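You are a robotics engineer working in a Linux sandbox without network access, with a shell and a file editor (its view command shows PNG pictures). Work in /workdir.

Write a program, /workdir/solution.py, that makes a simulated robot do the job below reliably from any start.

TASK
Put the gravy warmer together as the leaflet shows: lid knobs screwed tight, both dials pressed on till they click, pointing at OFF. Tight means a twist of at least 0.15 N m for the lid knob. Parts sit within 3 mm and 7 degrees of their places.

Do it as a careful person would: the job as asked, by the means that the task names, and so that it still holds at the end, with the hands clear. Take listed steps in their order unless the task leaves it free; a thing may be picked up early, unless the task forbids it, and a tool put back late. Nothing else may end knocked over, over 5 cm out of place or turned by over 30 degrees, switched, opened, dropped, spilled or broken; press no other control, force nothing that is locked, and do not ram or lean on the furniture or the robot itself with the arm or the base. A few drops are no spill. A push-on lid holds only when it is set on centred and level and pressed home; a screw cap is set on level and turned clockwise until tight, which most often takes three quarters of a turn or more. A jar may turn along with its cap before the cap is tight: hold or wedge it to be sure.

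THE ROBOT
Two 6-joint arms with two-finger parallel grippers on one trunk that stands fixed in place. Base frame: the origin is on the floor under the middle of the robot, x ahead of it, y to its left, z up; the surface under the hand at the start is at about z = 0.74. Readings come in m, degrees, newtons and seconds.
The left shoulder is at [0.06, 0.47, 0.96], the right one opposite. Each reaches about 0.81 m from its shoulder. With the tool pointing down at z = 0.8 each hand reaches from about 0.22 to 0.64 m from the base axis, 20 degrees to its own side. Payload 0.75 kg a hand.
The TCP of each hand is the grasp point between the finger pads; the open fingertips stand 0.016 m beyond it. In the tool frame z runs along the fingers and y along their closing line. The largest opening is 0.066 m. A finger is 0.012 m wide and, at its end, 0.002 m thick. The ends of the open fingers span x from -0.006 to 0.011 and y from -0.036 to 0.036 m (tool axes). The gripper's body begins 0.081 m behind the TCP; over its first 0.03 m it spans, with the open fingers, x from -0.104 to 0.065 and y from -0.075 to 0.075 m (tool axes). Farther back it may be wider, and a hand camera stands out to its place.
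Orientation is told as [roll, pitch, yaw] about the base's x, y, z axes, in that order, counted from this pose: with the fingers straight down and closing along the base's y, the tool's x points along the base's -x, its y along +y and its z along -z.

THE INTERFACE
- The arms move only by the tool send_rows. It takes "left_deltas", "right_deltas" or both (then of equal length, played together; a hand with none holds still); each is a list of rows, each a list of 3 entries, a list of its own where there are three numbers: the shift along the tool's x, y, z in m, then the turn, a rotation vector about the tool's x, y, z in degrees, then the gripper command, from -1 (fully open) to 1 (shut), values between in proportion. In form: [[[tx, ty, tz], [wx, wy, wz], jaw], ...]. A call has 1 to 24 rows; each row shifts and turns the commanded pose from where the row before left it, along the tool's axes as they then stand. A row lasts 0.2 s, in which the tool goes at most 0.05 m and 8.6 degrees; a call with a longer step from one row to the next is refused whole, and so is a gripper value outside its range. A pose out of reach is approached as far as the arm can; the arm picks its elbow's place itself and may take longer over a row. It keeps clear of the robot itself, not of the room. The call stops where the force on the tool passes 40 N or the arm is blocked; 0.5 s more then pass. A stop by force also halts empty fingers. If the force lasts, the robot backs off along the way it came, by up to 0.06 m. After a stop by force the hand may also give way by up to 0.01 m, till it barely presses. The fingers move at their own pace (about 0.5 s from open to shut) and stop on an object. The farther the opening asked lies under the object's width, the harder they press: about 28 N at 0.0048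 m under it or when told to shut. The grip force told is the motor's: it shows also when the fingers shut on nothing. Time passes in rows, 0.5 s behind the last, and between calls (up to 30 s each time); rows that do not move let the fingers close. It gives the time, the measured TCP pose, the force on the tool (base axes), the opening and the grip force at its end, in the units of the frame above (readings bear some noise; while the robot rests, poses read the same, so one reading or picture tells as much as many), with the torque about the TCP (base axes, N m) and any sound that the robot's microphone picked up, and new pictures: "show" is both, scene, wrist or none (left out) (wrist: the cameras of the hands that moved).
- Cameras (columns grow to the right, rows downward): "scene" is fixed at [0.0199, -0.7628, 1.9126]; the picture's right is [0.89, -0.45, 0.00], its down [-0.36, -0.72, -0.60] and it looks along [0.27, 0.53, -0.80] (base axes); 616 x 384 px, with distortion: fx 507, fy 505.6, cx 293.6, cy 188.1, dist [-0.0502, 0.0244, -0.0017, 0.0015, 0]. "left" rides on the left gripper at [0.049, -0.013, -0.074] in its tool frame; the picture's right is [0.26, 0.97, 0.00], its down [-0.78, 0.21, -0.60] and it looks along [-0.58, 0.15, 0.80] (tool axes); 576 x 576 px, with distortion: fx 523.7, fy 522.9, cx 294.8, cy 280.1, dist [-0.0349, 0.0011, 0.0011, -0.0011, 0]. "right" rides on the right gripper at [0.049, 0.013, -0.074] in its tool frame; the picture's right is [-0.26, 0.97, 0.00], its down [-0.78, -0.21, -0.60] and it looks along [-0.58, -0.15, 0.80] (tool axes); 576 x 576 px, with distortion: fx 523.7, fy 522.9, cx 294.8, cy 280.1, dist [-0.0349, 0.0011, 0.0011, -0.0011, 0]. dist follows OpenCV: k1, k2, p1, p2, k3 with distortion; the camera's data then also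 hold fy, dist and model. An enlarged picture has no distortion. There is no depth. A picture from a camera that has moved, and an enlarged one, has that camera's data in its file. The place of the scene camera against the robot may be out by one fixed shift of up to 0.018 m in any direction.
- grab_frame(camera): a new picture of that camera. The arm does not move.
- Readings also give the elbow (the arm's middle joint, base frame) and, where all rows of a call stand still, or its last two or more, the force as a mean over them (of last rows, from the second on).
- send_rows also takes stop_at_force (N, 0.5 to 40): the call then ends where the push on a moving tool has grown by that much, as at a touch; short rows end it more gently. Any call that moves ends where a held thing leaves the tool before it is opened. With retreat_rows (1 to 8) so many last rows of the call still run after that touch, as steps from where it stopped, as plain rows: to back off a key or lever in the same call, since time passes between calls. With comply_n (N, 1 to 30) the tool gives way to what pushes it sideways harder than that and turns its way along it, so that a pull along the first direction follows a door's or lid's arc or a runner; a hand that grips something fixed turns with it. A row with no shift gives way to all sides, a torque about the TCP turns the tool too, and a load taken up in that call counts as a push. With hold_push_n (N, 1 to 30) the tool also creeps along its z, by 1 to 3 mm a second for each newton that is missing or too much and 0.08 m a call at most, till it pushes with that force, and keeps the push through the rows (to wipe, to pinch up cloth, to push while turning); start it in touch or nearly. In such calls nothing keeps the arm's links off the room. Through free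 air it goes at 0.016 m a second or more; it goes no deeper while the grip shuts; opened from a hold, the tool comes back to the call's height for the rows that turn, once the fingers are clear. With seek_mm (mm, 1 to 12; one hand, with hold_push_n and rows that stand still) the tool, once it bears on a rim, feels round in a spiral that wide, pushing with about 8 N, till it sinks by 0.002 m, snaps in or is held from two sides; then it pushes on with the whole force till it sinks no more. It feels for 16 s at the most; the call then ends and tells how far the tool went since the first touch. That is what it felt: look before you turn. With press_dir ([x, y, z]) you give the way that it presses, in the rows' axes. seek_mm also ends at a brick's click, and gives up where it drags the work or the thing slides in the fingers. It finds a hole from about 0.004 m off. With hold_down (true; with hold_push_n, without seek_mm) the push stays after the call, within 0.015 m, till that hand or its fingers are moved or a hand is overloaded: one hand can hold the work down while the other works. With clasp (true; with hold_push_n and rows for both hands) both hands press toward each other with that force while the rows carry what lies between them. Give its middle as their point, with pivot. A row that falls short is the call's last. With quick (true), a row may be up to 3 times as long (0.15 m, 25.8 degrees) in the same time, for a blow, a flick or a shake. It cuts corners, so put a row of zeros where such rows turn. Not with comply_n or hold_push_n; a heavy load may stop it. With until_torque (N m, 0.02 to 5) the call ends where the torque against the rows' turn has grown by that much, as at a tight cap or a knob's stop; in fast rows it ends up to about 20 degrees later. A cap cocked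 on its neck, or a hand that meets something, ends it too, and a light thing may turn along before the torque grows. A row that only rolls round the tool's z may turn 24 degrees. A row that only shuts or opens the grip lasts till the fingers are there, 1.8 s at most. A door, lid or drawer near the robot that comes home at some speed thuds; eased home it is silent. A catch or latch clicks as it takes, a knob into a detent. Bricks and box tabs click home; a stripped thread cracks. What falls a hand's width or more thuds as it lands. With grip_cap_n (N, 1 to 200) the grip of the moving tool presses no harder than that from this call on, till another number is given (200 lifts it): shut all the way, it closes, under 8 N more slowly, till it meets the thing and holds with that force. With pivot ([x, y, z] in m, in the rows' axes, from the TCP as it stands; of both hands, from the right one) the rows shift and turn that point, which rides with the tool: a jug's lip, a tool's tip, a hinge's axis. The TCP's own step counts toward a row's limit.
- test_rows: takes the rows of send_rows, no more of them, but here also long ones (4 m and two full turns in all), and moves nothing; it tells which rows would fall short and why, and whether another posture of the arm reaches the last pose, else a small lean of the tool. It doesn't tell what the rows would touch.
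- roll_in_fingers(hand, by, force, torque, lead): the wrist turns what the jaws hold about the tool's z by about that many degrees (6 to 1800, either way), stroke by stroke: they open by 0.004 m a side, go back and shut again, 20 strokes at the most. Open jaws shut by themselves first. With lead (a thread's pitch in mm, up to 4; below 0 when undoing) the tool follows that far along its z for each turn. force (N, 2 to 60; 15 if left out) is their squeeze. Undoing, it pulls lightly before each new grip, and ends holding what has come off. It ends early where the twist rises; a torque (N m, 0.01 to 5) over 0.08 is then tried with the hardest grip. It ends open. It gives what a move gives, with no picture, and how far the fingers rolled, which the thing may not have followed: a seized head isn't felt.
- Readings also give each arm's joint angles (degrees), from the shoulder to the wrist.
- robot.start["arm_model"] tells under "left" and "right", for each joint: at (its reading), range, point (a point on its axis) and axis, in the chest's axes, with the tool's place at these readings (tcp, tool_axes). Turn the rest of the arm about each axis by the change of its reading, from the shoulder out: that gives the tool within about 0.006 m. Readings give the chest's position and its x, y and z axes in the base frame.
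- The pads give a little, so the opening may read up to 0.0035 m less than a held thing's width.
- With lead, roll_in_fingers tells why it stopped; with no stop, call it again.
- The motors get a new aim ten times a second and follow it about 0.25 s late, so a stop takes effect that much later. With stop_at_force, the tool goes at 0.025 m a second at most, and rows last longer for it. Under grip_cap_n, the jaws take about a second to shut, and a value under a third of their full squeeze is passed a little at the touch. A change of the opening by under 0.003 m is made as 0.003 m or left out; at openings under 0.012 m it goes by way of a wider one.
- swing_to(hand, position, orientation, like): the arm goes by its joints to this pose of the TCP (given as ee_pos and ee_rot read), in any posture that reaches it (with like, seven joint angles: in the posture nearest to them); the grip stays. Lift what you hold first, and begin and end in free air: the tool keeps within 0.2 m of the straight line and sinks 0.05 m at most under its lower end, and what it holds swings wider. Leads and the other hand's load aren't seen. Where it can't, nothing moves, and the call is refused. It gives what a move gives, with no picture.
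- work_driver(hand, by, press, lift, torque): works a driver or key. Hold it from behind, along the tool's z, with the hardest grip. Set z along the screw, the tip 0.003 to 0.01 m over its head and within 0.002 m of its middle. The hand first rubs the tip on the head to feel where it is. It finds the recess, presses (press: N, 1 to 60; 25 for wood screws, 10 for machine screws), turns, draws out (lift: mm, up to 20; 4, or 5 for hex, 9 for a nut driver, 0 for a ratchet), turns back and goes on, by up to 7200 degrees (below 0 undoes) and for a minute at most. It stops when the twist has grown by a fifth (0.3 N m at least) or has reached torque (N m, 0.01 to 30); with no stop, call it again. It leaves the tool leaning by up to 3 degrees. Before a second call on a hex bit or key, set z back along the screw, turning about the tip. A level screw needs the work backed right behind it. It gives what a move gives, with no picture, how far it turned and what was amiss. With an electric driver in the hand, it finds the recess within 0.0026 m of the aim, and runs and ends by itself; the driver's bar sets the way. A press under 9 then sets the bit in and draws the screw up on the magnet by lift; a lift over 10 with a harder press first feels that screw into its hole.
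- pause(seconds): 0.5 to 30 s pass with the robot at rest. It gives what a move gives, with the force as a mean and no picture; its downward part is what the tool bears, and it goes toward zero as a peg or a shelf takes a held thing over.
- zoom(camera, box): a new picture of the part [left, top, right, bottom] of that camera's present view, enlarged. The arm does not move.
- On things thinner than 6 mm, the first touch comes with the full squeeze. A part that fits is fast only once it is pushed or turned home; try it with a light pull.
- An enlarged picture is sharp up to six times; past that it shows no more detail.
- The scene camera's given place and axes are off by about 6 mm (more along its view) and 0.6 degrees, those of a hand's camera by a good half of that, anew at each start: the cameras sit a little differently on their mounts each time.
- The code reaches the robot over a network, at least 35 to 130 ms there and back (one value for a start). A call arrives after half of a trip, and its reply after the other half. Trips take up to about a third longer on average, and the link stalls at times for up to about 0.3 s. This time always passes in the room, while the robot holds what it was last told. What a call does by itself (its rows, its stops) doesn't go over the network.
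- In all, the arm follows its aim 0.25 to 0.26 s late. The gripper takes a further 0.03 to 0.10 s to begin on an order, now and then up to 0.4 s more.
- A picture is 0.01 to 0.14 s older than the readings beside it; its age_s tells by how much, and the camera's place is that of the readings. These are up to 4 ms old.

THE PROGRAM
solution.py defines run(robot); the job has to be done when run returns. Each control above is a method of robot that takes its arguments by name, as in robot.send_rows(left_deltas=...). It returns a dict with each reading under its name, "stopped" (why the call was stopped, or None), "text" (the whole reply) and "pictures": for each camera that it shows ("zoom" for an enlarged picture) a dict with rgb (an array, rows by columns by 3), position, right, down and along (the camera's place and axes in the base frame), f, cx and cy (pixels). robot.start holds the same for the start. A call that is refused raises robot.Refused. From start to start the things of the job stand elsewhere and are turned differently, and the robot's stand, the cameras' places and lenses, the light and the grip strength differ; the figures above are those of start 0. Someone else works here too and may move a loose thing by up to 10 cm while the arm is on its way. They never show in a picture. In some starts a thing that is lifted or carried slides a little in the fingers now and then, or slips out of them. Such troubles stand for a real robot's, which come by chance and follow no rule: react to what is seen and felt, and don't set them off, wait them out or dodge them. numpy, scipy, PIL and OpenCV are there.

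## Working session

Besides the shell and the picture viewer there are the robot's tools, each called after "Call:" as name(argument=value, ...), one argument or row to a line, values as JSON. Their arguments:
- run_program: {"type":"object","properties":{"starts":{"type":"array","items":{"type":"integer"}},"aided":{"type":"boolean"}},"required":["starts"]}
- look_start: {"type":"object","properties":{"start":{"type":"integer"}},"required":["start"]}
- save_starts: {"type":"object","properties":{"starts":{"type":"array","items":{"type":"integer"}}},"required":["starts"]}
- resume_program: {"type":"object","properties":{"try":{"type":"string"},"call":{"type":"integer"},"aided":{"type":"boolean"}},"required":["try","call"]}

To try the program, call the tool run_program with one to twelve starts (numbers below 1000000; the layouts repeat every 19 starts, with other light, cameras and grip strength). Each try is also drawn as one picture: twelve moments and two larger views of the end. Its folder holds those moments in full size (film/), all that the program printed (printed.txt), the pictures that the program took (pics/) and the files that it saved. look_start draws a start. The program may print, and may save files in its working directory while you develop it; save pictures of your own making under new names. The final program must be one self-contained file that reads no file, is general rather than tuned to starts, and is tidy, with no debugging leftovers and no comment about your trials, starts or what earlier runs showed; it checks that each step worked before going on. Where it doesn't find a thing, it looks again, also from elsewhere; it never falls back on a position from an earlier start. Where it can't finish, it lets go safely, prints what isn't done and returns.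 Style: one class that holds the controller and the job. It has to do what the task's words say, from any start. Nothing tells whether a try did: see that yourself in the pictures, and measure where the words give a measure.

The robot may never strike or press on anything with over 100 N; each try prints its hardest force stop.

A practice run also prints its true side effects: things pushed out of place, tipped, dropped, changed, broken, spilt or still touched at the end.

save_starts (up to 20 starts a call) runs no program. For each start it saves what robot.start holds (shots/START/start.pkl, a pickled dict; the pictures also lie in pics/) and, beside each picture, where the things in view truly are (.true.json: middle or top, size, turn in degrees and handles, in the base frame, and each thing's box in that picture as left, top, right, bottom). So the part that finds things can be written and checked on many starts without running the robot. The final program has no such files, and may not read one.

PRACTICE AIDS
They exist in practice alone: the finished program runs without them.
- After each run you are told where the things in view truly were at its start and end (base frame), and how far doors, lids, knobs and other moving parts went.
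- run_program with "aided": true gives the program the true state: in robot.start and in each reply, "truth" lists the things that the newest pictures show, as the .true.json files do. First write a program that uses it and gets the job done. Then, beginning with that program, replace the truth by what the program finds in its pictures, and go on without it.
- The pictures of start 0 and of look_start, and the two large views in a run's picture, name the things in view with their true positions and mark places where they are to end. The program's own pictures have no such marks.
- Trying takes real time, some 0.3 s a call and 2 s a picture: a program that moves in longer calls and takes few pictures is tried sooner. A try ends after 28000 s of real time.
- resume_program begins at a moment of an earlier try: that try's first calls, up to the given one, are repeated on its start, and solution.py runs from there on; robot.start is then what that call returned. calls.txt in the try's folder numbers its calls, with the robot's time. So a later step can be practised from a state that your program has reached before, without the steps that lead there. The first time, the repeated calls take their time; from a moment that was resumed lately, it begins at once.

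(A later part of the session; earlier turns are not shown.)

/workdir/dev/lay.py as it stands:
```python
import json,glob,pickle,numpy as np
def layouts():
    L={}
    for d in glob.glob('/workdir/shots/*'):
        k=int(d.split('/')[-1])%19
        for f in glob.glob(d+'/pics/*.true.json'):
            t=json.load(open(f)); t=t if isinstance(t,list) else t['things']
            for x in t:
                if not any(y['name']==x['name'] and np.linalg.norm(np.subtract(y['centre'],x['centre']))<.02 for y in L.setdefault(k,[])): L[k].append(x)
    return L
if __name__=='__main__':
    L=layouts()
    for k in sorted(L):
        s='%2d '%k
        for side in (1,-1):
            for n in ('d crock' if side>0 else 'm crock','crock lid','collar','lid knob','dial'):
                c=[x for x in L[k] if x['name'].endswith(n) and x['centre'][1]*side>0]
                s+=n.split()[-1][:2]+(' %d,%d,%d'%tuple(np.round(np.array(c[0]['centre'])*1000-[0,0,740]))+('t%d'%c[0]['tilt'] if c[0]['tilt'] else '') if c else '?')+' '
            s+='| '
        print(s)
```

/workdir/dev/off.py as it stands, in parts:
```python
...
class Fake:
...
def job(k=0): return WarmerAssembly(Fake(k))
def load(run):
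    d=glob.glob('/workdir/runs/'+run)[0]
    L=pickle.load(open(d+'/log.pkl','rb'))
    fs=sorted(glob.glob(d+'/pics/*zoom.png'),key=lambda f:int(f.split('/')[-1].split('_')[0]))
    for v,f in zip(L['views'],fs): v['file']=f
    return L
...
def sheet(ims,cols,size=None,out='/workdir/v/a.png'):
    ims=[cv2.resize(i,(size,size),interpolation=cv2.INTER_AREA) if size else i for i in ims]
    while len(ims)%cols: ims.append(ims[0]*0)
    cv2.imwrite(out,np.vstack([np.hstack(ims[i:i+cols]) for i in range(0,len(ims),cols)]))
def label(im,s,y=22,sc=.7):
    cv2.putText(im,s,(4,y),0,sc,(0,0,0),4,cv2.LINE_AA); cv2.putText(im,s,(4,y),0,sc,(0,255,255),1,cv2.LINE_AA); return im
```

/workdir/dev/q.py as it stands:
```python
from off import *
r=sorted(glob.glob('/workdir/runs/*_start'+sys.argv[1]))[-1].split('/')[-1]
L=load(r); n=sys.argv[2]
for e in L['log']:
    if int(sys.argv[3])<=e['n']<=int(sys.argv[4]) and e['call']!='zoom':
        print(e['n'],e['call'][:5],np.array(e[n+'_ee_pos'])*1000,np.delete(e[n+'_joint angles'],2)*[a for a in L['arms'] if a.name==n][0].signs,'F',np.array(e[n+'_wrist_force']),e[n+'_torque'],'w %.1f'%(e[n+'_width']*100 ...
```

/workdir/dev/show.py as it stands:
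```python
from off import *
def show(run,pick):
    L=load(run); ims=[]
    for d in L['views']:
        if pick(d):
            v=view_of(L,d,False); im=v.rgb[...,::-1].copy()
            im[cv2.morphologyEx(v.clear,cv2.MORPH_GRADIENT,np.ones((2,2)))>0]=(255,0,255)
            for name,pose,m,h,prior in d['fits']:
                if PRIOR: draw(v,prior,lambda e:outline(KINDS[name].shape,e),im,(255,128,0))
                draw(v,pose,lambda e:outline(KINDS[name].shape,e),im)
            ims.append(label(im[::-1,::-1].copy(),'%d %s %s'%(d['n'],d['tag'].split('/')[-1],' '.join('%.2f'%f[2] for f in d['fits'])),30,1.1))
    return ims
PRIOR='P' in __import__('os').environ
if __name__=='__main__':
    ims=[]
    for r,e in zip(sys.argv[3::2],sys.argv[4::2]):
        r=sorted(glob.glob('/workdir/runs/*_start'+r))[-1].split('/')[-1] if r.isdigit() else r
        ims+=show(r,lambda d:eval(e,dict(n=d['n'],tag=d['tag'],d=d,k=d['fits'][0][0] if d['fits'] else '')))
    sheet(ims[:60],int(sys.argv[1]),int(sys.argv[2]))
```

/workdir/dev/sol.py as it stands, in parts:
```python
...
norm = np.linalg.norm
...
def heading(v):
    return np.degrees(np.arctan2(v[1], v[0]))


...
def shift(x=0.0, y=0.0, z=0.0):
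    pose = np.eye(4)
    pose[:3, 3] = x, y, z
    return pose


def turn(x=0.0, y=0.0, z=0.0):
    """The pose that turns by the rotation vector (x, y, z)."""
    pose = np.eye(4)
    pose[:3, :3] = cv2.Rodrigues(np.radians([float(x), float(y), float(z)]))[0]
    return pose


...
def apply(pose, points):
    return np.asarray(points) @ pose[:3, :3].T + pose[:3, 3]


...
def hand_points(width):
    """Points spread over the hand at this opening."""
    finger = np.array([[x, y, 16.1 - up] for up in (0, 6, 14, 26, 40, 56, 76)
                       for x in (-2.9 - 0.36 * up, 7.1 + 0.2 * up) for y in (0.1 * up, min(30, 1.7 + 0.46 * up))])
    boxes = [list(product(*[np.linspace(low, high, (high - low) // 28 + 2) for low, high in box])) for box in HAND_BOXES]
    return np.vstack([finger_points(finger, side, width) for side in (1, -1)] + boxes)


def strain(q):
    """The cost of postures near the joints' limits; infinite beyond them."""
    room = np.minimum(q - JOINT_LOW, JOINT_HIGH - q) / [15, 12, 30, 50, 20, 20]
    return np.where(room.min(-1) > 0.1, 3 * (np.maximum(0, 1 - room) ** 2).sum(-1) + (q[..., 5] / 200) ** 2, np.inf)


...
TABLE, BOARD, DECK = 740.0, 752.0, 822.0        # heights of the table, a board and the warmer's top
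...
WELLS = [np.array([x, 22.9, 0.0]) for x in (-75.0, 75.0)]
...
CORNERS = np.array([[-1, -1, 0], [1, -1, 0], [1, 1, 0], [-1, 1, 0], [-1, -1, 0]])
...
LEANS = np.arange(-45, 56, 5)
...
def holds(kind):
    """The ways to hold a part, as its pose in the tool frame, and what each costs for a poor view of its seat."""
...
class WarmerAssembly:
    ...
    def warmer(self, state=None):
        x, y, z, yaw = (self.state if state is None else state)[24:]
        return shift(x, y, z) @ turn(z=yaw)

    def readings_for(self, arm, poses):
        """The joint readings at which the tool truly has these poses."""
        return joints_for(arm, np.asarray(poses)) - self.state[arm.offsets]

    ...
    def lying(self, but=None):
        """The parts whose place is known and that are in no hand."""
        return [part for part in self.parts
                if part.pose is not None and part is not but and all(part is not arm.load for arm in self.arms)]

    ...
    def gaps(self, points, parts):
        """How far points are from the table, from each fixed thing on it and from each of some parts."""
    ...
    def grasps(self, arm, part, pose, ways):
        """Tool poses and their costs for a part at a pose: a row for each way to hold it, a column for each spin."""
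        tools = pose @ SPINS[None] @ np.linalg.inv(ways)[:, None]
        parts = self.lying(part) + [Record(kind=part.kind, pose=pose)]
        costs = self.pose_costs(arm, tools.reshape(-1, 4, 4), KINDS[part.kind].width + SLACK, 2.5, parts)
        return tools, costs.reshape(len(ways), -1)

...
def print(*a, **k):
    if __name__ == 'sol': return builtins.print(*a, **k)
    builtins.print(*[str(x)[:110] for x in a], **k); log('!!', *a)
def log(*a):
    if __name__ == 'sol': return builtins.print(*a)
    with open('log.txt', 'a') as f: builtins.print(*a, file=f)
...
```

```bash
cd /workdir && dev/lg 101 494 911 150
```

```text
494   m collar 0.87/194  d [-0.7 1.9 -0.6] tilt 0.1 w [-73.7 20.8 37.6] T [-3.8 -3.3 0.2] 0 -15.0
494 route knob 0 cost 0.5 left lean 30 direct 0.5s
494 route knob 1 cost 1.1 right lean 40 direct 0.4s
494 route knob 0 cost 1.3 left lean 45 direct 0.3s
494 route knob 1 cost 0.4 right lean 10 direct 0.4s
494 > install knob1 t=860
494  route knob 1 cost 1.1 right lean 40 direct 0.2s
494  > inspect right collar1 t=860
497   learn True 0.92/147 [0. 0.4 0. -0.1]
498   m crock 0.72/219  d [-0.7 -0.6 -0.8] tilt 0.3 w [75.1 24.2 -51.5] T [-2.9 -5.7 -0.7] 0 -137.0
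499   m lid 0.73/292  d [-0.6 -0.4 -0.8] tilt 0.2 w [74.8 25.4 15.7] T [-2.3 -5.6 -0.6] 0 -127.0
500   m collar 0.79/190  d [-0.6 -0.4 -0.8] tilt 0.3 w [75.9 26.1 38.] T [-3.2 -5.5 -0.2] 0 -131.0
500  > examine right knob1 t=874
502   m knob 0.87/187  d [-1.7 -1.9 1.4] tilt 0.2 [627. -471.7 740.] T [-7. -5.2 -0.] 0 -159.0
502  > pick right knob1 t=882
506   m knob 0.82/160  d [-1.2 -1.5 0.7] tilt 0.1 [625.7 -473.2 740.7] T [-5.7 -3.8 -0.7] 0 -159.0
508   m knob 0.79/215  d [-0.1 0.1 0.5] tilt 0.2 [625.6 -473.1 741.2] T [-5.7 -3.9 -1.2] 0 -159.0
508   settle 0 [0.1 0.7 -1.2] [0.1 0.7 -1.2]
510   closed 32.2
512   m knob 0.87/168  d [0.3 0.6 -0.] tilt 0.1 [627.6 -471.8 766.9] T [-5.6 -4.2 -0.9] 0 -159.0
512  > place right t=899
516   m knob 0.83/167  d [0.1 0.2 -1.1] tilt 0.4 w [73.9 26.1 92.7] T [-3.4 -6. -0.9] 1 -61.0
517   glide [-0.7 -1.5 -4.3] F [3.8 2.7 4.4]
518   base [0.9 -0.2 0.5] 0.69/113
519   glide [-1. -1.3 -5.9] F [-7.5 -7.2 2.1]
520   m knob 0.78/167  d [0. -0. 0.] tilt 0.6 w [74.2 24. 57.1] T [-4.1 -5.2 -1.3] 0 -61.0
522   settle 2 [-1.1 -1.4 -4.9] [0.2 -0.1 0.3]
523   glide [0.2 0.3 -0.6] F [-1.1 0.3 6.6]
524   glide [-0.5 -0.2 -0.] F [16.4 12.7 -1.9]
525   m knob 0.76/167  d [-0. -0. 0.] tilt 0.0 w [75.1 25. 52.5] T [-3.7 -5.3 -0.7] 0 -61.0
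525  > start_thread right t=919
526   orbit 0..-30 push 5 twist 0.12 [0.9 0.2 -0.3] F [-6.3 -7.3 6.4] w 32.0
531  > inspect right knob1 t=930
533   learn True 0.92/145 [0.6 0.5 0. -0.]
534   m crock 0.70/219  d [0.5 0.5 0.3] tilt 0.3 w [75.9 24.5 -51.2] T [-4. -6.7 -1.] 0 -137.0
535   m lid 0.81/202  d [0.5 0.5 0.2] tilt 0.2 w [75.4 25.7 15.9] T [-3.3 -6.6 -0.8] 0 -127.0
536   m collar 0.82/145  d [-0.6 -0.7 0.3] tilt 0.3 w [75.2 25.5 38.3] T [-4.2 -6.3 -0.5] 0 -132.0
537   m knob 0.85/205  d [-0.1 1.4 -0.5] tilt 0.2 w [76.3 26.3 51.7] T [-4.1 -7.4 0.2] 0 -91.0
537  > screw_down knob1 t=933
537   stance right lean 50 0.0 80.0
541   m knob 0.72/197  d [-0.9 -2.2 0.3] tilt 0.3 w [74.9 24.4 51.9] T [-3.2 -5.2 -0.1] 0 -91.0
543   m knob 0.82/222  d [0.1 0.3 0.2] tilt 0.3 w [75.1 24.6 52.1] T [-3.3 -5.5 -0.3] 0 -91.0
547   settle 4 [-2.3 1.1 -4.] [-1.1 0.6 -0.2]
548   orbit 20..0 push 0 twist 0.36 [0.2 -0.8 -0.2] F [-14.2 -18.9 0.6] w 60.0
550   m knob 0.73/219  d [-0.4 0.7 0.8] tilt 0.3 w [74.9 25.4 52.9] T [-2.9 -6.2 -1.] 0 -91.0
556   settle 6 [-0.5 0.4 -2.3] [-0.1 0.2 -0.1]
558   closed 32.3
560   orbit 80..0 push 6 twist 0.39 [0.9 -0.6 -1.3] F [-14.8 -18.5 6.1] w 32.3
564   m knob 0.78/221  d [0.2 0.4 -0.4] tilt 0.3 w [75.3 25.8 52.5] T [-3.1 -6.6 -1.7] 0 -172.0
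567   settle 3 [-0.9 0.8 -1.1] [1. -0.1 0.]
569   closed 32.3
571   orbit 80..0 push 6 twist 0.37 [3.1 -1.8 1.2] F [-12.2 -17.9 8.] w 32.2
575   m knob 0.78/221  d [1.3 -1. -0.1] tilt 0.3 w [76.3 24.6 52.4] T [-3.4 -5.6 -1.6] 0 108.0
581   settle 6 [-1.4 2.2 -1.1] [-0.1 0.8 0.5]
583   closed 32.2
585   orbit 80..0 push 6 twist 0.31 [2.4 -1.3 0.5] F [-15.7 -20.4 7.8] w 32.2
589   m knob 0.76/221  d [0.2 -0.6 -0.4] tilt 0.2 w [76.4 24. 52.1] T [-2.7 -6.1 -1.2] 0 28.0
591   settle 2 [-0.7 1.9 -0.5] [-0.1 0.7 0.3]
593   closed 32.0
595   orbit 80..0 push 6 twist 0.40 [2. -0.6 1.3] F [-11.1 -16.8 8.2] w 32.0
599   m knob 0.76/219  d [-0. 0.9 0.4] tilt 0.4 w [76.6 24.9 52.4] T [-2.7 -7. -1.6] 0 -52.0
602   settle 3 [0.4 1.1 -1.9] [0.4 0.7 -1.3]
604   closed 32.3
606   orbit 80..0 push 6 twist 0.32 [3.9 -1.7 2.7] F [-13.6 -18.6 7.5] w 32.2
610   m knob 0.78/219  d [0.3 -0.7 -0.8] tilt 0.3 w [76.7 24.1 51.7] T [-2.9 -6.3 -0.8] 0 -133.0
616   settle 6 [-0.2 2.5 -1.5] [0.4 2.6 5.6]
618   closed 0.0
!! knob on the cream side: the fingers missed the knob
618  > recover t=1072
623  > inspect right knob1 t=1081
625   learn True 0.91/146 [-0.3 0.1 -0. -0.]
626   m crock 0.67/220  d [0.1 -0.9 -0.3] tilt 0.2 w [75.6 23.8 -51.5] T [-3.8 -7. -0.7] 0 -136.0
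627   m lid 0.84/208  d [1.2 -1.4 -0.2] tilt 0.1 w [76.3 24.1 15.8] T [-2.2 -6.3 -0.7] 0 -139.0
628   m collar 0.74/146  d [2.4 -0.8 -0.3] tilt 0.3 w [77.3 24.2 38.] T [-3.3 -6.7 -0.2] 0 -145.0
629   m knob 0.83/205  d [0.5 0.6 -1.3] tilt 0.1 w [77.2 24.6 50.3] T [-3.1 -7.1 0.5] 0 -133.0
629  > screw_down knob1 t=1084
629   stance right lean 50 0.0 80.0
633   m knob 0.80/173  d [0.2 -1.6 0.9] tilt 0.3 w [77.1 23. 51.3] T [-3.3 -5.5 -0.4] 0 -133.0
635   m knob 0.79/222  d [0. 0. -0.] tilt 0.4 w [77.1 23. 51.3] T [-3.3 -5.5 -0.4] 0 -133.0
637   settle 2 [-0.8 1.9 -4.4] [0.6 0.7 0.3]
638   orbit 20..0 push 0 twist 0.35 [1.2 1. -0.9] F [-14.3 -18.7 -0.3] w 60.0
640   m knob 0.74/219  d [-0.4 0.7 0.3] tilt 0.3 w [77. 23.9 51.6] T [-2.9 -6.3 -0.7] 0 -133.0
646   settle 6 [0.1 0.9 -1.7] [1.4 2.2 7.5]
648   closed 0.0
!! knob on the cream side: the fingers missed the knob
648  > recover t=1116
653  > inspect right knob1 t=1125
655   learn True 0.91/146 [0.3 0. 0. -0.]
656   m crock 0.67/219  d [0.3 0.2 -0.] tilt 0.2 w [76. 23.9 -51.5] T [-4.4 -7.2 -0.7] 0 -136.0
657   m lid 0.84/208  d [0.3 0.1 -0.] tilt 0.0 w [76.6 24.1 15.7] T [-2.9 -6.5 -0.6] 0 -139.0
658   m collar 0.79/145  d [0.4 0.2 -0.1] tilt 0.3 w [77.7 24.3 37.9] T [-3.9 -6.9 -0.1] 0 -145.0
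659   m knob 0.84/205  d [0.5 1. -1.3] tilt 0.0 w [77.6 24.7 50.3] T [-3.8 -7.2 0.6] 0 -133.0
659  > screw_down knob1 t=1128
659   stance right lean 50 0.0 80.0
663   m knob 0.76/198  d [-0.3 -2.3 0.8] tilt 0.4 w [76.8 22.5 51.1] T [-3.4 -4.9 -0.3] 0 -133.0
665   m knob 0.82/222  d [-0.1 0.5 -0.1] tilt 0.3 w [76.8 23. 51.] T [-3.3 -5.5 -0.2] 0 -133.0
667   settle 2 [-1.1 1.1 -4.9] [0.3 1.1 1.1]
668   orbit 20..0 push 0 twist 0.37 [1.6 -0.2 -1.2] F [-15.2 -19.3 0.8] w 60.0
670   m knob 0.72/219  d [-0.4 0.8 0.6] tilt 0.3 w [76.6 24. 51.6] T [-2.9 -6.3 -0.8] 0 -133.0
676   settle 6 [-0.2 1.2 -2.] [-1.6 1.2 -1.3]
678   closed 32.3
680   orbit 80..0 push 6 twist 0.39 [1.2 0. -3.7] F [-12.5 -17.3 5.6] w 32.3
684   m knob 0.76/219  d [0.2 0.6 -0.3] tilt 0.3 w [76.9 24.6 51.4] T [-3. -5.9 -1.6] 0 146.0
689   settle 5 [-0.4 0.8 -2.1] [-0.8 0.2 1.4]
691   closed 32.5
693   orbit 80..0 push 6 twist 0.24 [1.4 -0.3 4.8] F [-1.5 -0.9 10.7] w 32.5
697   m knob 0.76/221  d [-0.3 0.6 -0.2] tilt 0.3 w [76.8 25.2 51.2] T [-2.8 -6.5 -1.4] 0 66.0
703   settle 6 [-0.6 1.9 -1.8] [-0.8 0.5 -3.1]
705   closed 32.6
707   orbit 80..0 push 6 twist 0.37 [1.7 -0.7 -2.8] F [-13.9 -18. 6.6] w 32.5
711   m knob 0.74/219  d [0. 0.2 -0.1] tilt 0.4 w [76.9 25.3 51.2] T [-2.8 -5.7 -1.3] 0 -15.0
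717   settle 6 [-0.3 1.5 -2.6] [-0.2 1.1 1.]
719   closed 32.3
721   orbit 80..0 push 6 twist 0.32 [3. -0.9 4.] F [-14.3 -18.9 9.8] w 32.3
725   m knob 0.78/219  d [0.5 -0.5 -0.6] tilt 0.3 w [77.3 24.7 50.6] T [-3.3 -6.2 -0.8] 0 -96.0
728   settle 3 [-0.9 2.2 -1.5] [-0.2 0.6 0.7]
730   closed 32.2
732   orbit 80..0 push 6 twist 0.39 [1.2 -0.3 -0.] F [-14.6 -19.7 8.6] w 32.2
736   m knob 0.78/220  d [0.1 0.3 -0.] tilt 0.3 w [77.4 25. 50.6] T [-3.4 -6.4 -1.8] 0 -177.0
739   settle 3 [-0.5 1.5 -3.3] [0.3 0.6 1.1]
741   closed 32.0
743   orbit 80..0 push 6 twist 0.34 [3.3 -1.3 4.8] F [-12.5 -18.4 9.6] w 32.0
747   m knob 0.76/221  d [0.2 -0.5 -0.1] tilt 0.3 w [77.4 24.4 50.5] T [-3.5 -5.9 -1.6] 0 102.0
753   settle 6 [-1.2 3.2 -2.7] [1.4 0.7 3.6]
755   closed 0.0
!! knob on the cream side: the fingers missed the knob
755  > recover t=1294
760  > inspect right knob1 t=1302
762   learn True 0.92/146 [-0.3 -0. -0. 0.1]
763   m crock 0.70/218  d [-0.1 -1.1 -0.4] tilt 0.3 w [75.7 22.7 -51.9] T [-2.9 -6.1 -0.3] 0 -135.0
764   m lid 0.84/214  d [-1.5 -1.4 -0.4] tilt 0.1 w [74.9 23.1 15.3] T [-3. -6.2 -0.2] 0 -145.0
765   m collar 0.81/145  d [-2.8 -1.7 -0.4] tilt 0.4 w [74.6 23.3 37.5] T [-2.7 -6.3 0.3] 0 -154.0
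766   m knob 0.81/205  d [-1.3 -1.1 -1.9] tilt 0.2 w [75.8 23.6 48.6] T [-3.8 -6.9 0.2] 0 93.0
766  > screw_down knob1 t=1305
766   stance right lean 50 0.0 80.0
770   m knob 0.76/202  d [0.4 -1.8 1.8] tilt 0.3 w [75.8 21.8 50.3] T [-4.3 -5.1 -1.5] 0 93.0
772   m knob 0.81/241  d [-0.3 0. -0.4] tilt 0.3 w [75.6 21.8 49.9] T [-4. -5.1 -1.1] 0 93.0
776   settle 4 [-1.3 1.7 -6.6] [-0.1 0.1 -1.3]
777   orbit 20..0 push 0 twist 0.39 [0.3 0.6 -2.5] F [-14.8 -18.9 -0.6] w 60.0
779   m knob 0.71/220  d [-0.5 1.3 1.4] tilt 0.4 w [75.4 23.2 51.4] T [-3.5 -6.4 -2.5] 0 93.0
785   settle 6 [-0.8 1.7 -3.4] [-0.2 1.3 2.4]
787   closed 32.3
789   orbit 80..0 push 6 twist 0.33 [2.7 -0.5 3.] F [-12.2 -16.9 9.2] w 32.3
793   m knob 0.74/219  d [-0.5 0.7 -1.3] tilt 0.3 w [75.1 24. 50.1] T [-3. -6. -1.3] 0 14.0
796   settle 3 [-0.6 1.7 -1.6] [-0.4 0.8 0.2]
798   closed 32.5
800   orbit 80..0 push 6 twist 0.35 [2. -0.1 -0.1] F [-12.3 -15.7 6.9] w 32.5
804   m knob 0.73/223  d [0.9 0.6 -0.1] tilt 0.4 w [76.1 24.4 50.] T [-2.9 -5.7 -1.2] 0 -66.0
807   settle 3 [-0.6 0.9 -3.3] [-0. 0.1 1.]
809   closed 32.3
811   orbit 80..0 push 6 twist 0.39 [1.3 -0.2 -1.5] F [-14.8 -19.2 6.2] w 32.3
815   m knob 0.78/221  d [1.1 0.4 -0.4] tilt 0.3 w [77.3 24.5 49.6] T [-3. -6.1 -0.8] 0 -146.0
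816   settle 1 [-1.7 2. -2.7] [0.1 0.7 0.2]
818   closed 32.2
820   orbit 80..0 push 10 twist 0.29 [3.5 -1.7 2.2] F [-10.4 -13.6 14.2] w 32.2
824   m knob 0.78/223  d [0.8 -0.6 -0.7] tilt 0.4 w [77.9 23.7 49.] T [-2.8 -6.4 -1.1] 0 133.0
827   settle 3 [-1.5 2.4 -3.8] [-0.1 0.9 -0.8]
829   closed 32.0
831   orbit 80..0 push 10 twist 0.33 [2.3 -1.1 -0.4] F [-15.5 -18.3 13.7] w 32.0
835   m knob 0.74/221  d [-0.1 -0.4 0.2] tilt 0.3 w [77.7 23.4 49.2] T [-3.6 -6. -1.4] 0 51.0
841   settle 6 [-0.1 1.9 -5.4] [-0.8 2.4 -2.6]
843   closed 32.2
845   orbit 80..0 push 10 twist 0.33 [3.5 -1.5 -1.9] F [-12.9 -16.6 12.3] w 32.0
849   m knob 0.76/222  d [-0.5 0.4 -0.2] tilt 0.3 w [77.3 23.9 48.9] T [-3.1 -6.4 -1.1] 0 -29.0
853   settle 4 [-0.4 1.9 -5.7] [0.7 0.6 0.3]
855   closed 32.3
857   orbit 80..0 push 10 twist 0.71 [3.2 0. 3.] F [-11. -16. 14.2] w 32.0
861   m knob 0.74/222  d [-1.3 0.9 -0.3] tilt 0.3 w [76.2 25.1 48.7] T [-2.8 -6.4 -0.9] 0 -103.0
867   settle 6 [0.7 2. -5.6] [1.3 0.1 -2.6]
869   closed 32.2
871   orbit 80..0 push 12 twist 0.69 [2.3 0.1 -2.1] F [-12.6 -16.6 14.4] w 32.0
875   m knob 0.78/241  d [-0.1 0.5 0.1] tilt 0.3 w [76.3 25.6 48.8] T [-3.8 -5.9 -1.] 0 -178.0
881   settle 6 [0.4 1.6 -6.2] [-0.4 0.5 -1.6]
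883   closed 32.0
885   orbit 80..0 push 14 twist 0.74 [2. -0.6 -2.5] F [-14.3 -18.3 17.1] w 32.2
887   > centre knob1  t=1521
889    m knob 0.80/221  d [0.1 -0.9 -0.4] tilt 0.3 w [76.1 24.7 48.4] T [-3.8 -5. -0.6] 0 107.0
894    settle 5 [0.1 1.8 -0.7] [-0.8 0.2 -0.8]
896    closed 32.3
897    m knob 0.83/175  d [0. 0.5 0.6] tilt 0.6 w [76.3 25.1 49.] T [-3.8 -5.5 -1.1] 0 107.0
902    settle 5 [0.7 2.5 0.] [0.4 0.8 -0.4]
905  > inspect right knob1 t=1543
907   learn True 0.91/145 [-0.1 -0.1 -0. 0.]
908   m crock 0.75/204  d [-0.6 1.9 -0.3] tilt 0.3 w [75.5 24.7 -52.1] T [-3.2 -5.9 -0.] 0 -145.0
909   m lid 0.82/188  d [-0.1 2.6 -0.2] tilt 0.1 w [75.4 25.7 15.1] T [-2.8 -5.7 0.1] 0 61.0
910   m collar 0.81/146  d [-0.3 3. -0.2] tilt 0.5 w [75. 26.3 37.3] T [-2.3 -6.3 0.5] 0 52.0
911   m knob 0.76/205  d [-0. 1.2 -2.2] tilt 0.1 w [76.4 26.4 46.8] T [-3.7 -6.6 1.1] 0 108.0
911 > install knob0 t=1545
911  route knob 0 cost 0.5 left lean 30 direct 0.5s
911  > inspect left collar0 t=1545
```

```bash
cd /workdir/dev && python3 q.py 101 right 604 618; python3 q.py 101 right 638 648; cat z1.py
```

```text
604 send_ [589.1 -25.1 899.7] [ 30.2  61.   32.9  43.   60.1 -63. ] F [2.3 0.2 0.5] [-0.11, 0.1, 0.12] w 32.3  
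605 send_ [591.4 -23.6 908. ] [ 49.1  54.3  46.  -46.8  48.6  66. ] F [-11.2 -16.5   9.4] [0.32, 0.04, 0.21] w 32.2  
606 send_ [591.  -23.5 909. ] [ 50.5  60.   35.1 -47.7  58.5  69.2] F [-13.6 -18.6   7.5] [0.36, 0.06, 0.27] w 32.2  
607 send_ [590.9 -23.3 908.8] [ 50.5  60.   35.  -47.7  58.5  69.2] F [-5.5 -3.3  1.2] [0.1, 0.18, -0.19] w 32.2  
608 send_ [590.9 -23.3 908.7] [ 50.5  60.   35.  -47.7  58.5  68.6] F [-0.1  0.6 -0.9] [-0.11, 0.19, -0.19] w 52.2  
609 send_ [588.3 -25.1 894.2] [ 30.5  60.1  35.4  42.6  58.3 -63.4] F [-22.1 -11.6   0.5] [-0.01, -0.23, -0.23] w 52.2  
611 send_ [589.9 -26.2 900.5] [ 30.3  60.3  34.   42.6  59.2 -63.2] F [-7.  -2.6 -6.4] [0.14, -0.23, -0.22] w 52.2  
612 send_ [589.9 -26.5 892.9] [ 30.1  62.4  31.1  42.5  61.2 -62.4] F [-21.6 -11.7  -0.1] [0.14, -0.19, -0.16] w 52.2  
613 send_ [590.4 -27.8 894.8] [ 30.1  62.5  30.3  41.7  61.9 -61.5] F [ 5.   1.9 -4.9] [0.14, -0.05, -0.11] w 52.2  
614 send_ [590.1 -26.4 902.1] [ 30.1  62.7  28.7  41.6  63.1 -61.2] F [-6.4 -2.9 -5.6] [0.14, -0.24, -0.18] w 52.2  
615 send_ [591.5 -26.7 895.9] [ 30.1  64.5  26.   40.8  64.3 -59.8] F [-10.8  -6.4   1.2] [0.13, -0.11, -0.14] w 52.2  
616 send_ [590.3 -25.8 901.1] [ 30.1  65.3  23.5  40.6  66.  -59.1] F [-15.3  -7.4  -0.8] [0.11, -0.24, -0.17] w 52.2  
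617 send_ [592.4 -24.7 913.4] [ 30.   65.7  20.6  40.6  67.1 -58.1] F [-16.5 -10.2   0. ] [0.25, -0.17, -0.21] w 52.2  
618 send_ [592.9 -24.8 912.8] [ 30.   65.8  20.6  40.2  67.1 -58. ] F [-5.7 -3.1  1.8] [0.1, -0.03, -0.05] w 0.0  
638 send_ [589.1 -22.2 904.2] [ 50.6  59.8  36.1 -47.4  57.9  68.7] F [-14.3 -18.7  -0.3] [0.2, -0.1, 0.21] w 60.0  
639 send_ [588.4 -26.8 894. ] [ 30.3  60.   35.7  42.8  58.4 -63.9] F [-21.7 -10.9  -0.3] [-0.01, -0.25, -0.19] w 60.0  
641 send_ [588.6 -26.2 897.5] [ 30.3  60.1  34.9  42.8  59.  -63.5] F [-2.9 -1.9 -6.1] [0.13, -0.2, -0.2] w 60.0  
642 send_ [588.4 -27.1 897.8] [ 30.3  60.1  34.6  42.2  59.4 -63. ] F [-10.2  -5.7  -2.2] [0.17, -0.17, -0.21] w 60.0  
643 send_ [587.8 -27.  893.4] [ 30.3  60.8  33.9  42.   59.8 -62.8] F [-19.  -10.5   1.3] [-0.09, -0.04, -0.05] w 60.0  
644 send_ [589.3 -25.8 901.5] [ 30.3  61.1  32.   41.8  61.  -62. ] F [-6.3 -2.  -5.3] [0.14, -0.18, -0.14] w 60.0  
645 send_ [589.1 -26.1 894. ] [ 30.2  63.   29.6  41.8  62.5 -61.4] F [-21.7 -11.6  -0.1] [0.2, -0.19, -0.17] w 60.0  
646 send_ [590.8 -26.  903. ] [ 30.1  63.5  26.8  40.9  64.  -60.1] F [ 2.5  2.3 -3.8] [0.21, -0.21, -0.23] w 60.0  
647 send_ [592.6 -24.7 910.5] [ 30.1  63.7  25.3  40.8  64.4 -59.8] F [7.5 3.8 2.9] [-0.27, 0.2, 0.21] w 60.0  
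648 send_ [592.8 -24.5 910.7] [ 30.1  63.8  25.   40.8  64.5 -59.7] F [-4.8 -1.4 -0.3] [-0.07, -0.08, -0.04] w 0.0  
def run(robot):
    j = Dev(robot); L, R = j.arms; out = []
    for a in j.arms: j.take_over(a); a.parked = False; j.park(a)
    q0 = np.array([-15., 20, 75, -10, 55, 0]); d = np.array([1, 1, -1, 1, 1, 1.])
    for tag, n, step, rows, wait in (('A', 40, .4, 1, 0), ('B', 60, .08, 1, 0), ('C', 25, .6, 8, 0), ('D', 25, .6, 1, 3), ('E', 30, 0, 1, 0), ('F', 10, 1.6, 1, 0)):
        j.follow(L, L.q + eased(8)[:, None] * (q0 - 5 * d - L.q)); j.follow(L, L.q + eased(3)[:, None] * (q0 - L.q))
        for i in range(n):
            qs = [q0 + d * step * (i + s) for s in np.linspace(0, 1, rows + 1)[1:]]
            j.send(L, [q + friction_band(q)[0] + d * friction_band(q)[1] for q in qs]); q1 = L.q
            if wait: j.read(j.robot.pause(seconds=wait))
            out.append((tag, j.robot.t, qs[-1], q1, L.q, L.force, L.torque))
    pickle.dump(out, open('z.pkl', 'wb'))
```

```bash
cd /workdir && dev/lg 103 70 400 140 | grep -v "learn\|glide\|orbit\|push\|settle" | head -50; cd dev; python3 lay.py | cut -c1-330
```

```text
70  > notice right t=147
72   identify [518. -607.2 780.] None
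72 route dial 0 cost 107.2 left lean 55 direct 10.9s
72 route dial 1 cost 0.4 right lean 5 direct 1.3s
72 route dial 0 cost 107.9 left lean 55 direct 11.0s
72 route dial 1 cost 0.7 right lean 20 direct 0.3s
72 > install dial0 t=147
72  route dial 0 cost 107.2 left lean 55 direct 5.2s
72  > inspect left t=147
75  > examine left dial0 t=185
77   m dial 0.92/173  d [-2.8 1.9 -1.3] tilt 88.6 [301.7 346.5 754.6] off 2.3 True T [-10.9 6.4 0.2] 89 -92.0
77  > pick left dial0 t=189
!! dial on the red side: the left arm cannot get at the dial
77  > recover t=189
82  route dial 0 cost 145.6 left lean 55 direct 6.8s
82  > inspect left t=197
84  > examine left dial0 t=208
86   m dial 0.88/170  d [-0.2 -0.1 -0.5] tilt 88.6 [301.5 346.4 754.1] off 2.4 False T [-10.7 6.4 0.7] 89 -92.0
86  > pick left dial0 t=212
!! dial on the red side: the left arm cannot get at the dial
86  > recover t=212
91  route dial 0 cost 159.7 left lean 55 direct 8.5s
91  > inspect left t=219
93  > examine left dial0 t=231
95   m dial 0.88/170  d [0.5 -0.3 0.] tilt 88.6 [302. 346.1 754.1] off 2.4 False T [-11.2 6.8 0.7] 89 -92.0
95  > pick left dial0 t=236
!! dial on the red side: the left arm cannot get at the dial
95  > recover t=236
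100  route dial 0 cost 159.5 left lean 55 direct 6.4s
100  > inspect left t=243
102  > examine left dial0 t=253
104   m dial 0.87/169  d [-0.3 0.2 -0.] tilt 88.6 [301.6 346.2 754.1] off 2.4 False T [-10.9 6.6 0.7] 89 -92.0
104  > pick left dial0 t=257
!! dial on the red side: the left arm cannot get at the dial
104  > recover t=257
109  route dial 0 cost 160.0 left lean 55 direct 11.4s
109  > inspect left t=265
111  > examine left dial0 t=279
113   m dial 0.84/170  d [0.4 0.1 0.1] tilt 88.6 [302. 346.4 754.2] off 2.3 False T [-11.2 6.5 0.6] 89 -92.0
113  > pick left dial0 t=284
!! dial on the red side: the left arm cannot get at the dial
113  > recover t=284
118  route dial 0 cost 157.2 left lean 55 direct 7.5s
118  > inspect left t=291
120  > examine left dial0 t=302
122   m dial 0.88/170  d [-0.3 0. -0.2] tilt 88.6 [301.7 346.4 754.] off 2.4 False T [-10.9 6.4 0.8] 89 -92.0
122  > pick left dial0 t=307
!! dial on the red side: the left arm cannot get at the dial
122  > recover t=307
127  route dial 0 cost 162.6 left lean 55 direct 7.8s
 0 cr 565,296,50 li 352,320,32 co 574,429,17 kn? di 385,473,9 | cr 555,-247,50 li 402,-247,32 co 620,-341,17 kn 509,-374,25 di 420,-440,9 | 
 1 cr 646,386,46t10 li 390,286,32 co 541,404,17 kn 486,412,25 di 328,417,21 | cr 549,-257,50 li 357,-298,32 co 602,-384,17 kn 494,-409,25 di 465,-467,9 | 
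 2 cr 607,287,50 li 409,315,32 co 594,417,17 kn 542,409,25 di 448,458,16t38 | cr 699,-342,47t10 li 446,-301,32 co 595,-248,17 kn 571,-387,25 di 478,-444,15t32 | 
 3 cr 546,289,50 li 317,305,32t14 co 551,404,17 kn 476,408,25 di 415,438,21 | cr 567,-187,50 li 402,-247,32 co 345,-344,17 kn 513,-448,13 di 372,-422,9 | 
 4 cr 505,337,50 li 352,337,32 co 523,455,17 kn 415,467,25 di 291,511,15t90 | cr 505,-197,50 li 352,-197,32 co 548,-291,17 kn 504,-391,13 di 380,-329,21 | 
 5 cr 596,300,50 li 443,297,32 co 608,398,17 kn 550,411,25 di 408,419,21 | cr 577,-217,50 li 378,-257,32 co 467,-162,17 kn 569,-433,13 di 392,-373,16t33 | 
 6 cr 599,243,50 li 446,175,32t13 co 620,344,17 kn 558,362,25 di 424,300,21 | cr 605,-297,50 li 452,-297,32 co 729,-356,5 kn 620,-477,13 di 426,-438,21 | 
 7 cr 555,387,50 li 398,425,32 co 555,503,17 kn 504,529,25 di 393,548,15t31 | cr 620,-202,46t10 li 354,-141,32 co 617,-311,5 kn 419,-259,25 di 307,-256,21 | 
 8 cr 546,238,50 li 335,192,32 co 531,353,17 kn 456,343,25 di 282,353,15t89 | cr 555,-297,50 li 402,-297,32 co 416,-517,5 kn 522,-503,13 di 467,-425,21 | 
 9 cr 535,357,50 li 345,367,32 co? kn 498,515,25 di 396,481,21 | cr 554,-145,50 li 376,-139,32 co 371,-333,5 kn 551,-306,13t3 di 386,-241,21 | 
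10 cr 593,255,48t13 li 365,233,32 co 524,372,17 kn 430,353,25 di 257,401,15t88 | cr 491,-302,50 li 307,-300,32 co 571,-170,5 kn 454,-409,25 di 409,-496,9 | 
11 cr 594,293,50 li 425,312,32 co 617,418,17 kn 537,398,25 di 460,407,21 | cr 602,-215,50 li 396,-238,32 co 575,-464,5 kn 518,-417,13 di 410,-354,21 | 
12 cr 564,341,46t10 li 311,244,32 co 434,366,17 kn 386,362,25 di 325,402,16t35 | cr 452,-282,50 li 299,-280,32 co 331,-472,5 kn 480,-480,13 di 317,-393,21 | 
13 cr 596,308,48t12 li 352,287,32 co 496,417,17 kn 425,422,25 di 303,417,21 | cr 593,-303,46t10 li 336,-241,32 co 310,-451,5 kn 436,-398,17t90 di 247,-345,15t90 | 
14 cr 609,338,50 li 448,348,32 co 606,435,17 kn 520,467,25 di 375,485,21 | cr 611,-226,50 li 405,-231,32 co? kn 496,-410,13 di 417,-357,21 | 
15 cr 542,253,50 li 345,320,32 co 559,403,17 kn 486,421,25 di 370,493,16t34 | cr 572,-236,50 li 343,-283,32 co 562,-330,17 kn 448,-438,13 di 392,-432,16t32 | 
16 cr 611,296,50 li 460,277,32 co 581,420,17 kn 522,402,25 di 403,361,21 | cr 590,-218,50 li 395,-198,32 co 616,-447,5 kn 528,-350,25 di 334,-352,9 | 
17 cr 559,296,50 li 407,315,32 co 573,411,17 kn 499,420,25 di 451,448,21 | cr 555,-247,50 li 334,-267,32 co 720,-293,5 kn 429,-433,13 di 336,-404,16t43 | 
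18 cr 563,250,50 li 390,250,32 co? kn 465,357,25 di 308,371,15t30 | cr 559,-291,50 li 406,-290,32 co 548,-495,5 kn 479,-494,13t180 di 353,-479,9 | 
```

```bash
cd /workdir/dev && python3 show.py 3 400 103 "n in (77,) or (tag.endswith('notice') and n<32 and d['focal']<520)" && cat > w1.py <<'E'
from off import *
L=load('016_start103'); j=job(); j.table=L['table']; j.state=L['state']; j.arms=L['arms']; j.parts=L['parts']
p=j.parts[0]; print(p.pose, [ (b[0][:3,3],heading(b[0][:3,0])) for b in j.table.boxes]); print(j.warmer()[:3,3], j.arms[0].shoulder)
ways,_=holds('dial')
a=j.arms[0]
tools,c=j.grasps(a,p,p.pose,ways)
print(LEANS); print(c.min(1)); print(strain(j.readings_for(a,tools.reshape(-1,4,4))).reshape(len(ways),-1).min(1))
print([ (t['name'],t['centre'],t.get('yaw')) for t in L['truth0'] if 'board' in t['name']])
E
python3 w1.py
```

```text
[[ -0.    0.   -1.  301.8]
 [ -0.7  -0.7   0.  346.6]
 [ -0.7   0.7   0.  754.1]
 [  0.    0.    0.    1. ]] [(array([482.2, 260.6, 746. ]), np.float64(8.0)), (array([ 480., -340.,  746.]), np.float64(0.0)), (array([805.4, -32. , 857.5]), np.float64(0.0))]
[549.8 -61.8 822.2] [ 60. 470. 960.]
[-45 -40 -35 -30 -25 -20 -15 -10  -5   0   5  10  15  20  25  30  35  40  45  50  55]
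[166.6 301.  301.4 300.2 297.4 424.3 418.8 412.9   inf   inf   inf 412.4 418.4 423.8 428.  299.7 301.  300.7 166.3 163.3 159.1]
[0.3 0.4 0.7 1.  1.4 1.9 2.7 3.8 inf inf inf 3.6 2.4 1.8 1.3 0.9 0.6 0.4 0.3 0.2 0.2]
[('right crock board', [0.48, -0.335, 0.746], -90.0), ('left crock board', [0.466, 0.266, 0.746], -82.0)]
```

View /workdir/v/a.png

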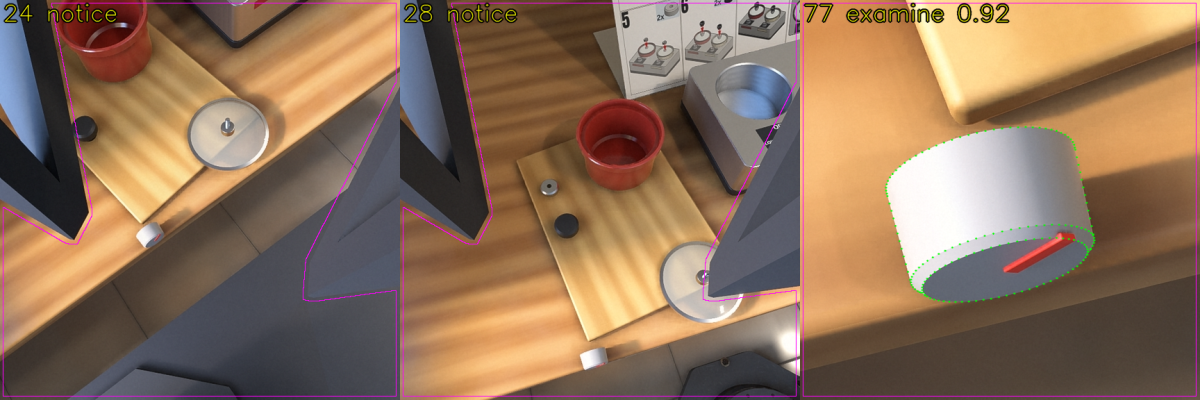

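```bash
cd /workdir/dev && cat >> w1.py <<'E'
k=c[-1].argmin(); T=tools[-1,k]; print(T, j.readings_for(a,T))
print(j.gaps(apply(T,hand_points(57)),j.lying()).min(1))
ims=[]
for r in sorted(glob.glob('/workdir/runs/01[56]_start*')):
    try: t=pickle.load(open(r+'/log.pkl','rb'))['table']
    except Exception: continue
    if t is None: continue
    im=np.dstack([(t.inland>0)*120,(t.inland>0)*120,(t.clutter==0)*255]).astype(np.uint8)
    for pose,half in t.boxes:
        pts=(apply(pose,CORNERS*half)[:,:2]-t.corner)/t.cell
        cv2.polylines(im,[pts.astype(np.int32)],True,(0,255,0))
    ims.append(label(im.transpose(1,0,2)[::-1,::-1].copy(),r.split('start')[-1]))
sheet(ims,6,210)
E
python3 w1.py | tail -6
```

```text
[('right crock board', [0.48, -0.335, 0.746], -90.0), ('left crock board', [0.466, 0.266, 0.746], -82.0)]
[[  0.8  -0.    0.6 280.1]
 [ -0.3  -0.8   0.4 342.2]
 [  0.5  -0.5  -0.7 761.8]
 [  0.    0.    0.    1. ]] [-63.8  27.5 143.3  73.7  50.8  62.6]
[ -7.2 238.3  27.5 468.9 407.8 303.8  12.1 680.1 206.9 556.2  52.1 498.3 235.2 756.3 159.4 774.3]
```

View /workdir/v/a.png

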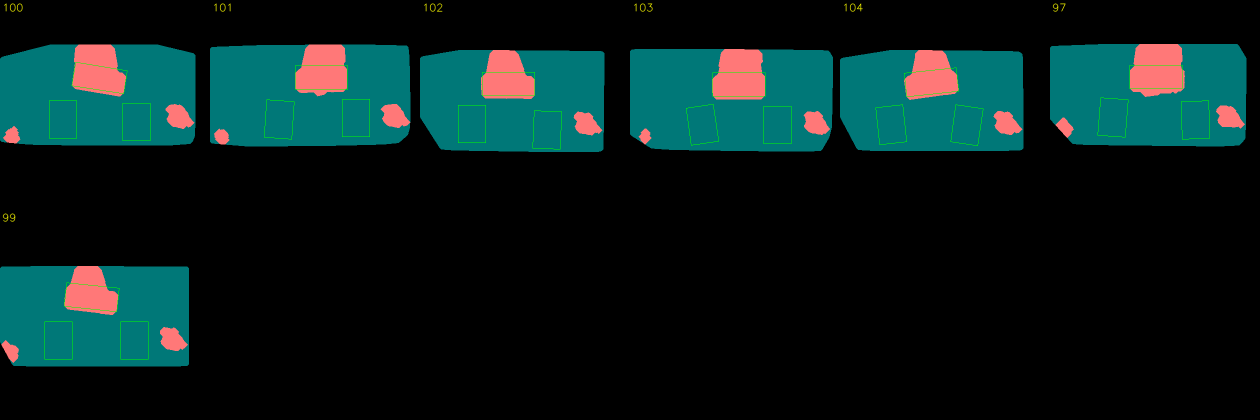

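```bash
cd /workdir/dev && python3 -c "
from off import *
m=Fake().start['arm_model']; print(m['left']['range'], m['right']['range'])"; for s in 97 102 99; do echo == $s; grep -B3 "STOPPED" ../runs/016_start$s/log.txt | cut -c1-120 | head -14; grep "route crock" ../runs/016_start$s/log.txt | head -4; done
```

```text
[[-175.0, 175.0], [-104.0, 70.0], [0.0, 0.0], [2.0, 178.0], [-175.0, 175.0], [-105.0, 126.0], [-175.0, 175.0]] [[-175.0, 175.0], [-104.0, 70.0], [0.0, 0.0], [2.0, 178.0], [-175.0, 175.0], [-105.0, 126.0], [-175.0, 175.0]]
== 97
294   glide [ -0.7   0.7 -12.7] F [ 23.3 -20.1  -5.6]
295   m crock 0.56/79  d [-0.   0.4  0.2] tilt 1.0 w [-73.8  21.   -4.2]  T [1.4 6.5 0.1] 1 -147.0
301   settle 6 [ -1.4   1.7 -12.2] [ 2.3  1.4 -1.8]
   #302 STOPPED stopped in row 6 (left hand): the force on the tool passed its limit at 40 N (the readings are from afte
!! crock on the red side: the left arm was stopped: stopped in row 6 (left hand): the force on the tool passed its limit
303  > recover t=572
303   > place left t=572
   #304 STOPPED stopped in row 8 (left hand): the force on the tool passed its limit at 40 N (the readings are from afte
!! crock on the red side: the left arm was stopped: stopped in row 8 (left hand): the force on the tool passed its limit
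305  > recover t=576
305   > place left t=576
   #306 STOPPED stopped in row 5 (left hand): the force on the tool passed its limit at 40 N (the readings are from afte
!! crock on the red side: the left arm was stopped: stopped in row 5 (left hand): the force on the tool passed its limit
307  > recover t=580
273 route crock 0 cost 9.6 left lean 15 direct 2.4s
273 route crock 1 cost 2.5 right lean 0 direct 0.6s
273  route crock 0 cost 9.6 left lean 15 direct 2.6s
333  route crock 0 cost 9.4 left lean 15 direct 2.2s
== 102
202   m crock 0.66/79  d [-0.4 -0.   0.1] tilt 10.2 [ 611.3 -210.2  815.6]  T [ 1.9  8.1 -0.9] 10 171.0
202  > place right t=399
207   m crock 0.58/78  d [-1.9 -4.5 -7.4] tilt 11.6 w [-80.1  -2.1  10.9]  T [-3.6  2.9  0.8] 12 161.0
   #208 STOPPED stopped in row 8 (right hand): the force on the tool passed its limit at 40 N (the readings are from aft
!! crock on the cream side: the right arm was stopped: stopped in row 8 (right hand): the force on the tool passed its l
209  > recover t=417
209   > place right t=417
   #210 STOPPED stopped in row 11 (right hand): the force on the tool passed its limit at 40 N (the readings are from af
--
248   m crock 0.58/78  d [-0.3 -1.2 -0.7] tilt 1.6 [ 502.  -141.9  819.8]  T [0.6 5.1 0.2] 1 -147.0
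248  > place right t=489
253   m crock 0.56/79  d [-0.3 -2.3 -3.2] tilt 6.6 w [-78.3   3.7  16.7]  T [-4.1  3.1 -0.5] 7 161.0
   #254 STOPPED stopped in row 5 (right hand): the force on the tool passed its limit at 40 N (the readings are from aft
!! crock on the cream side: the right arm was stopped: stopped in row 5 (right hand): the force on the tool passed its l
185 route crock 0 cost 2.2 left lean 0 direct 1.3s
185 route crock 1 cost 13.9 right lean 0 ('via', array([398.9, 145.2, 773.1]), 0) 3.8s
185  route crock 1 cost 13.9 right lean 0 ('via', array([398.9, 145.2, 773.1]), 0) 3.7s
232  route crock 1 cost 13.8 right lean 0 ('via', array([398.8, 145. , 773.1]), 0) 4.8s
== 99
209 route crock 0 cost 2.3 left lean 0 direct 1.0s
209 route crock 1 cost 2.3 right lean 0 direct 0.9s
209  route crock 0 cost 2.3 left lean 0 direct 0.9s
279  route crock 0 cost 2.3 left lean 0 direct 0.8s
```

```bash
cd /workdir/dev && cat > w2.py <<'E'
from off import *
from lay import layouts
L=layouts()
for k in sorted(L):
    W=[t for t in L[k] if t['name']=='gravy warmer'][0]; P=shift(W['centre'][0]*1000,W['centre'][1]*1000,DECK)@turn(z=W['yaw'])
    w=apply(P,WELLS); print(k,P[:2,3],W['yaw'],'red L/R %d %d  cream L/R %d %d'%tuple(norm(x[:2]-[60,s*470]) for x in w for s in (1,-1)))
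E
python3 w2.py; python3 show.py 4 330 101 "k=='crock' and 254<n<294 and 'inspect' not in tag"
```

```text
0 [463. -12.] -16.0 red L/R 553 603  cream L/R 680 665
1 [467.  42.] -92.0 red L/R 558 728  cream L/R 660 610
2 [524.  20.] -172.0 red L/R 711 722  cream L/R 622 602
3 [466.  44.] 155.0 red L/R 666 654  cream L/R 529 619
4 [409.  70.] -113.0 red L/R 524 720  cream L/R 587 574
5 [495.  35.] -93.0 red L/R 586 740  cream L/R 683 624
6 [523. -66.] 13.0 red L/R 655 561  cream L/R 727 691
7 [463. 108.] -13.0 red L/R 465 702  cream L/R 598 756
8 [542. -52.] -89.0 red L/R 673 705  cream L/R 782 611
9 [446. 126.] 169.0 red L/R 593 721  cream L/R 467 663
10 [426. -40.] -94.0 red L/R 588 639  cream L/R 700 521
11 [555.  23.] -91.0 red L/R 638 769  cream L/R 734 664
12 [417. -13.] -83.0 red L/R 549 650  cream L/R 677 547
13 [443.  20.] -89.0 red L/R 551 695  cream L/R 664 581
14 [557.  67.] -110.0 red L/R 641 809  cream L/R 688 673
15 [485.   4.] 168.0 red L/R 705 658  cream L/R 586 581
16 [528.  52.] 0.0 red L/R 557 671  cream L/R 671 769
17 [530.  -3.] -93.0 red L/R 637 734  cream L/R 735 625
18 [483.  15.] -172.0 red L/R 684 688  cream L/R 601 572
```

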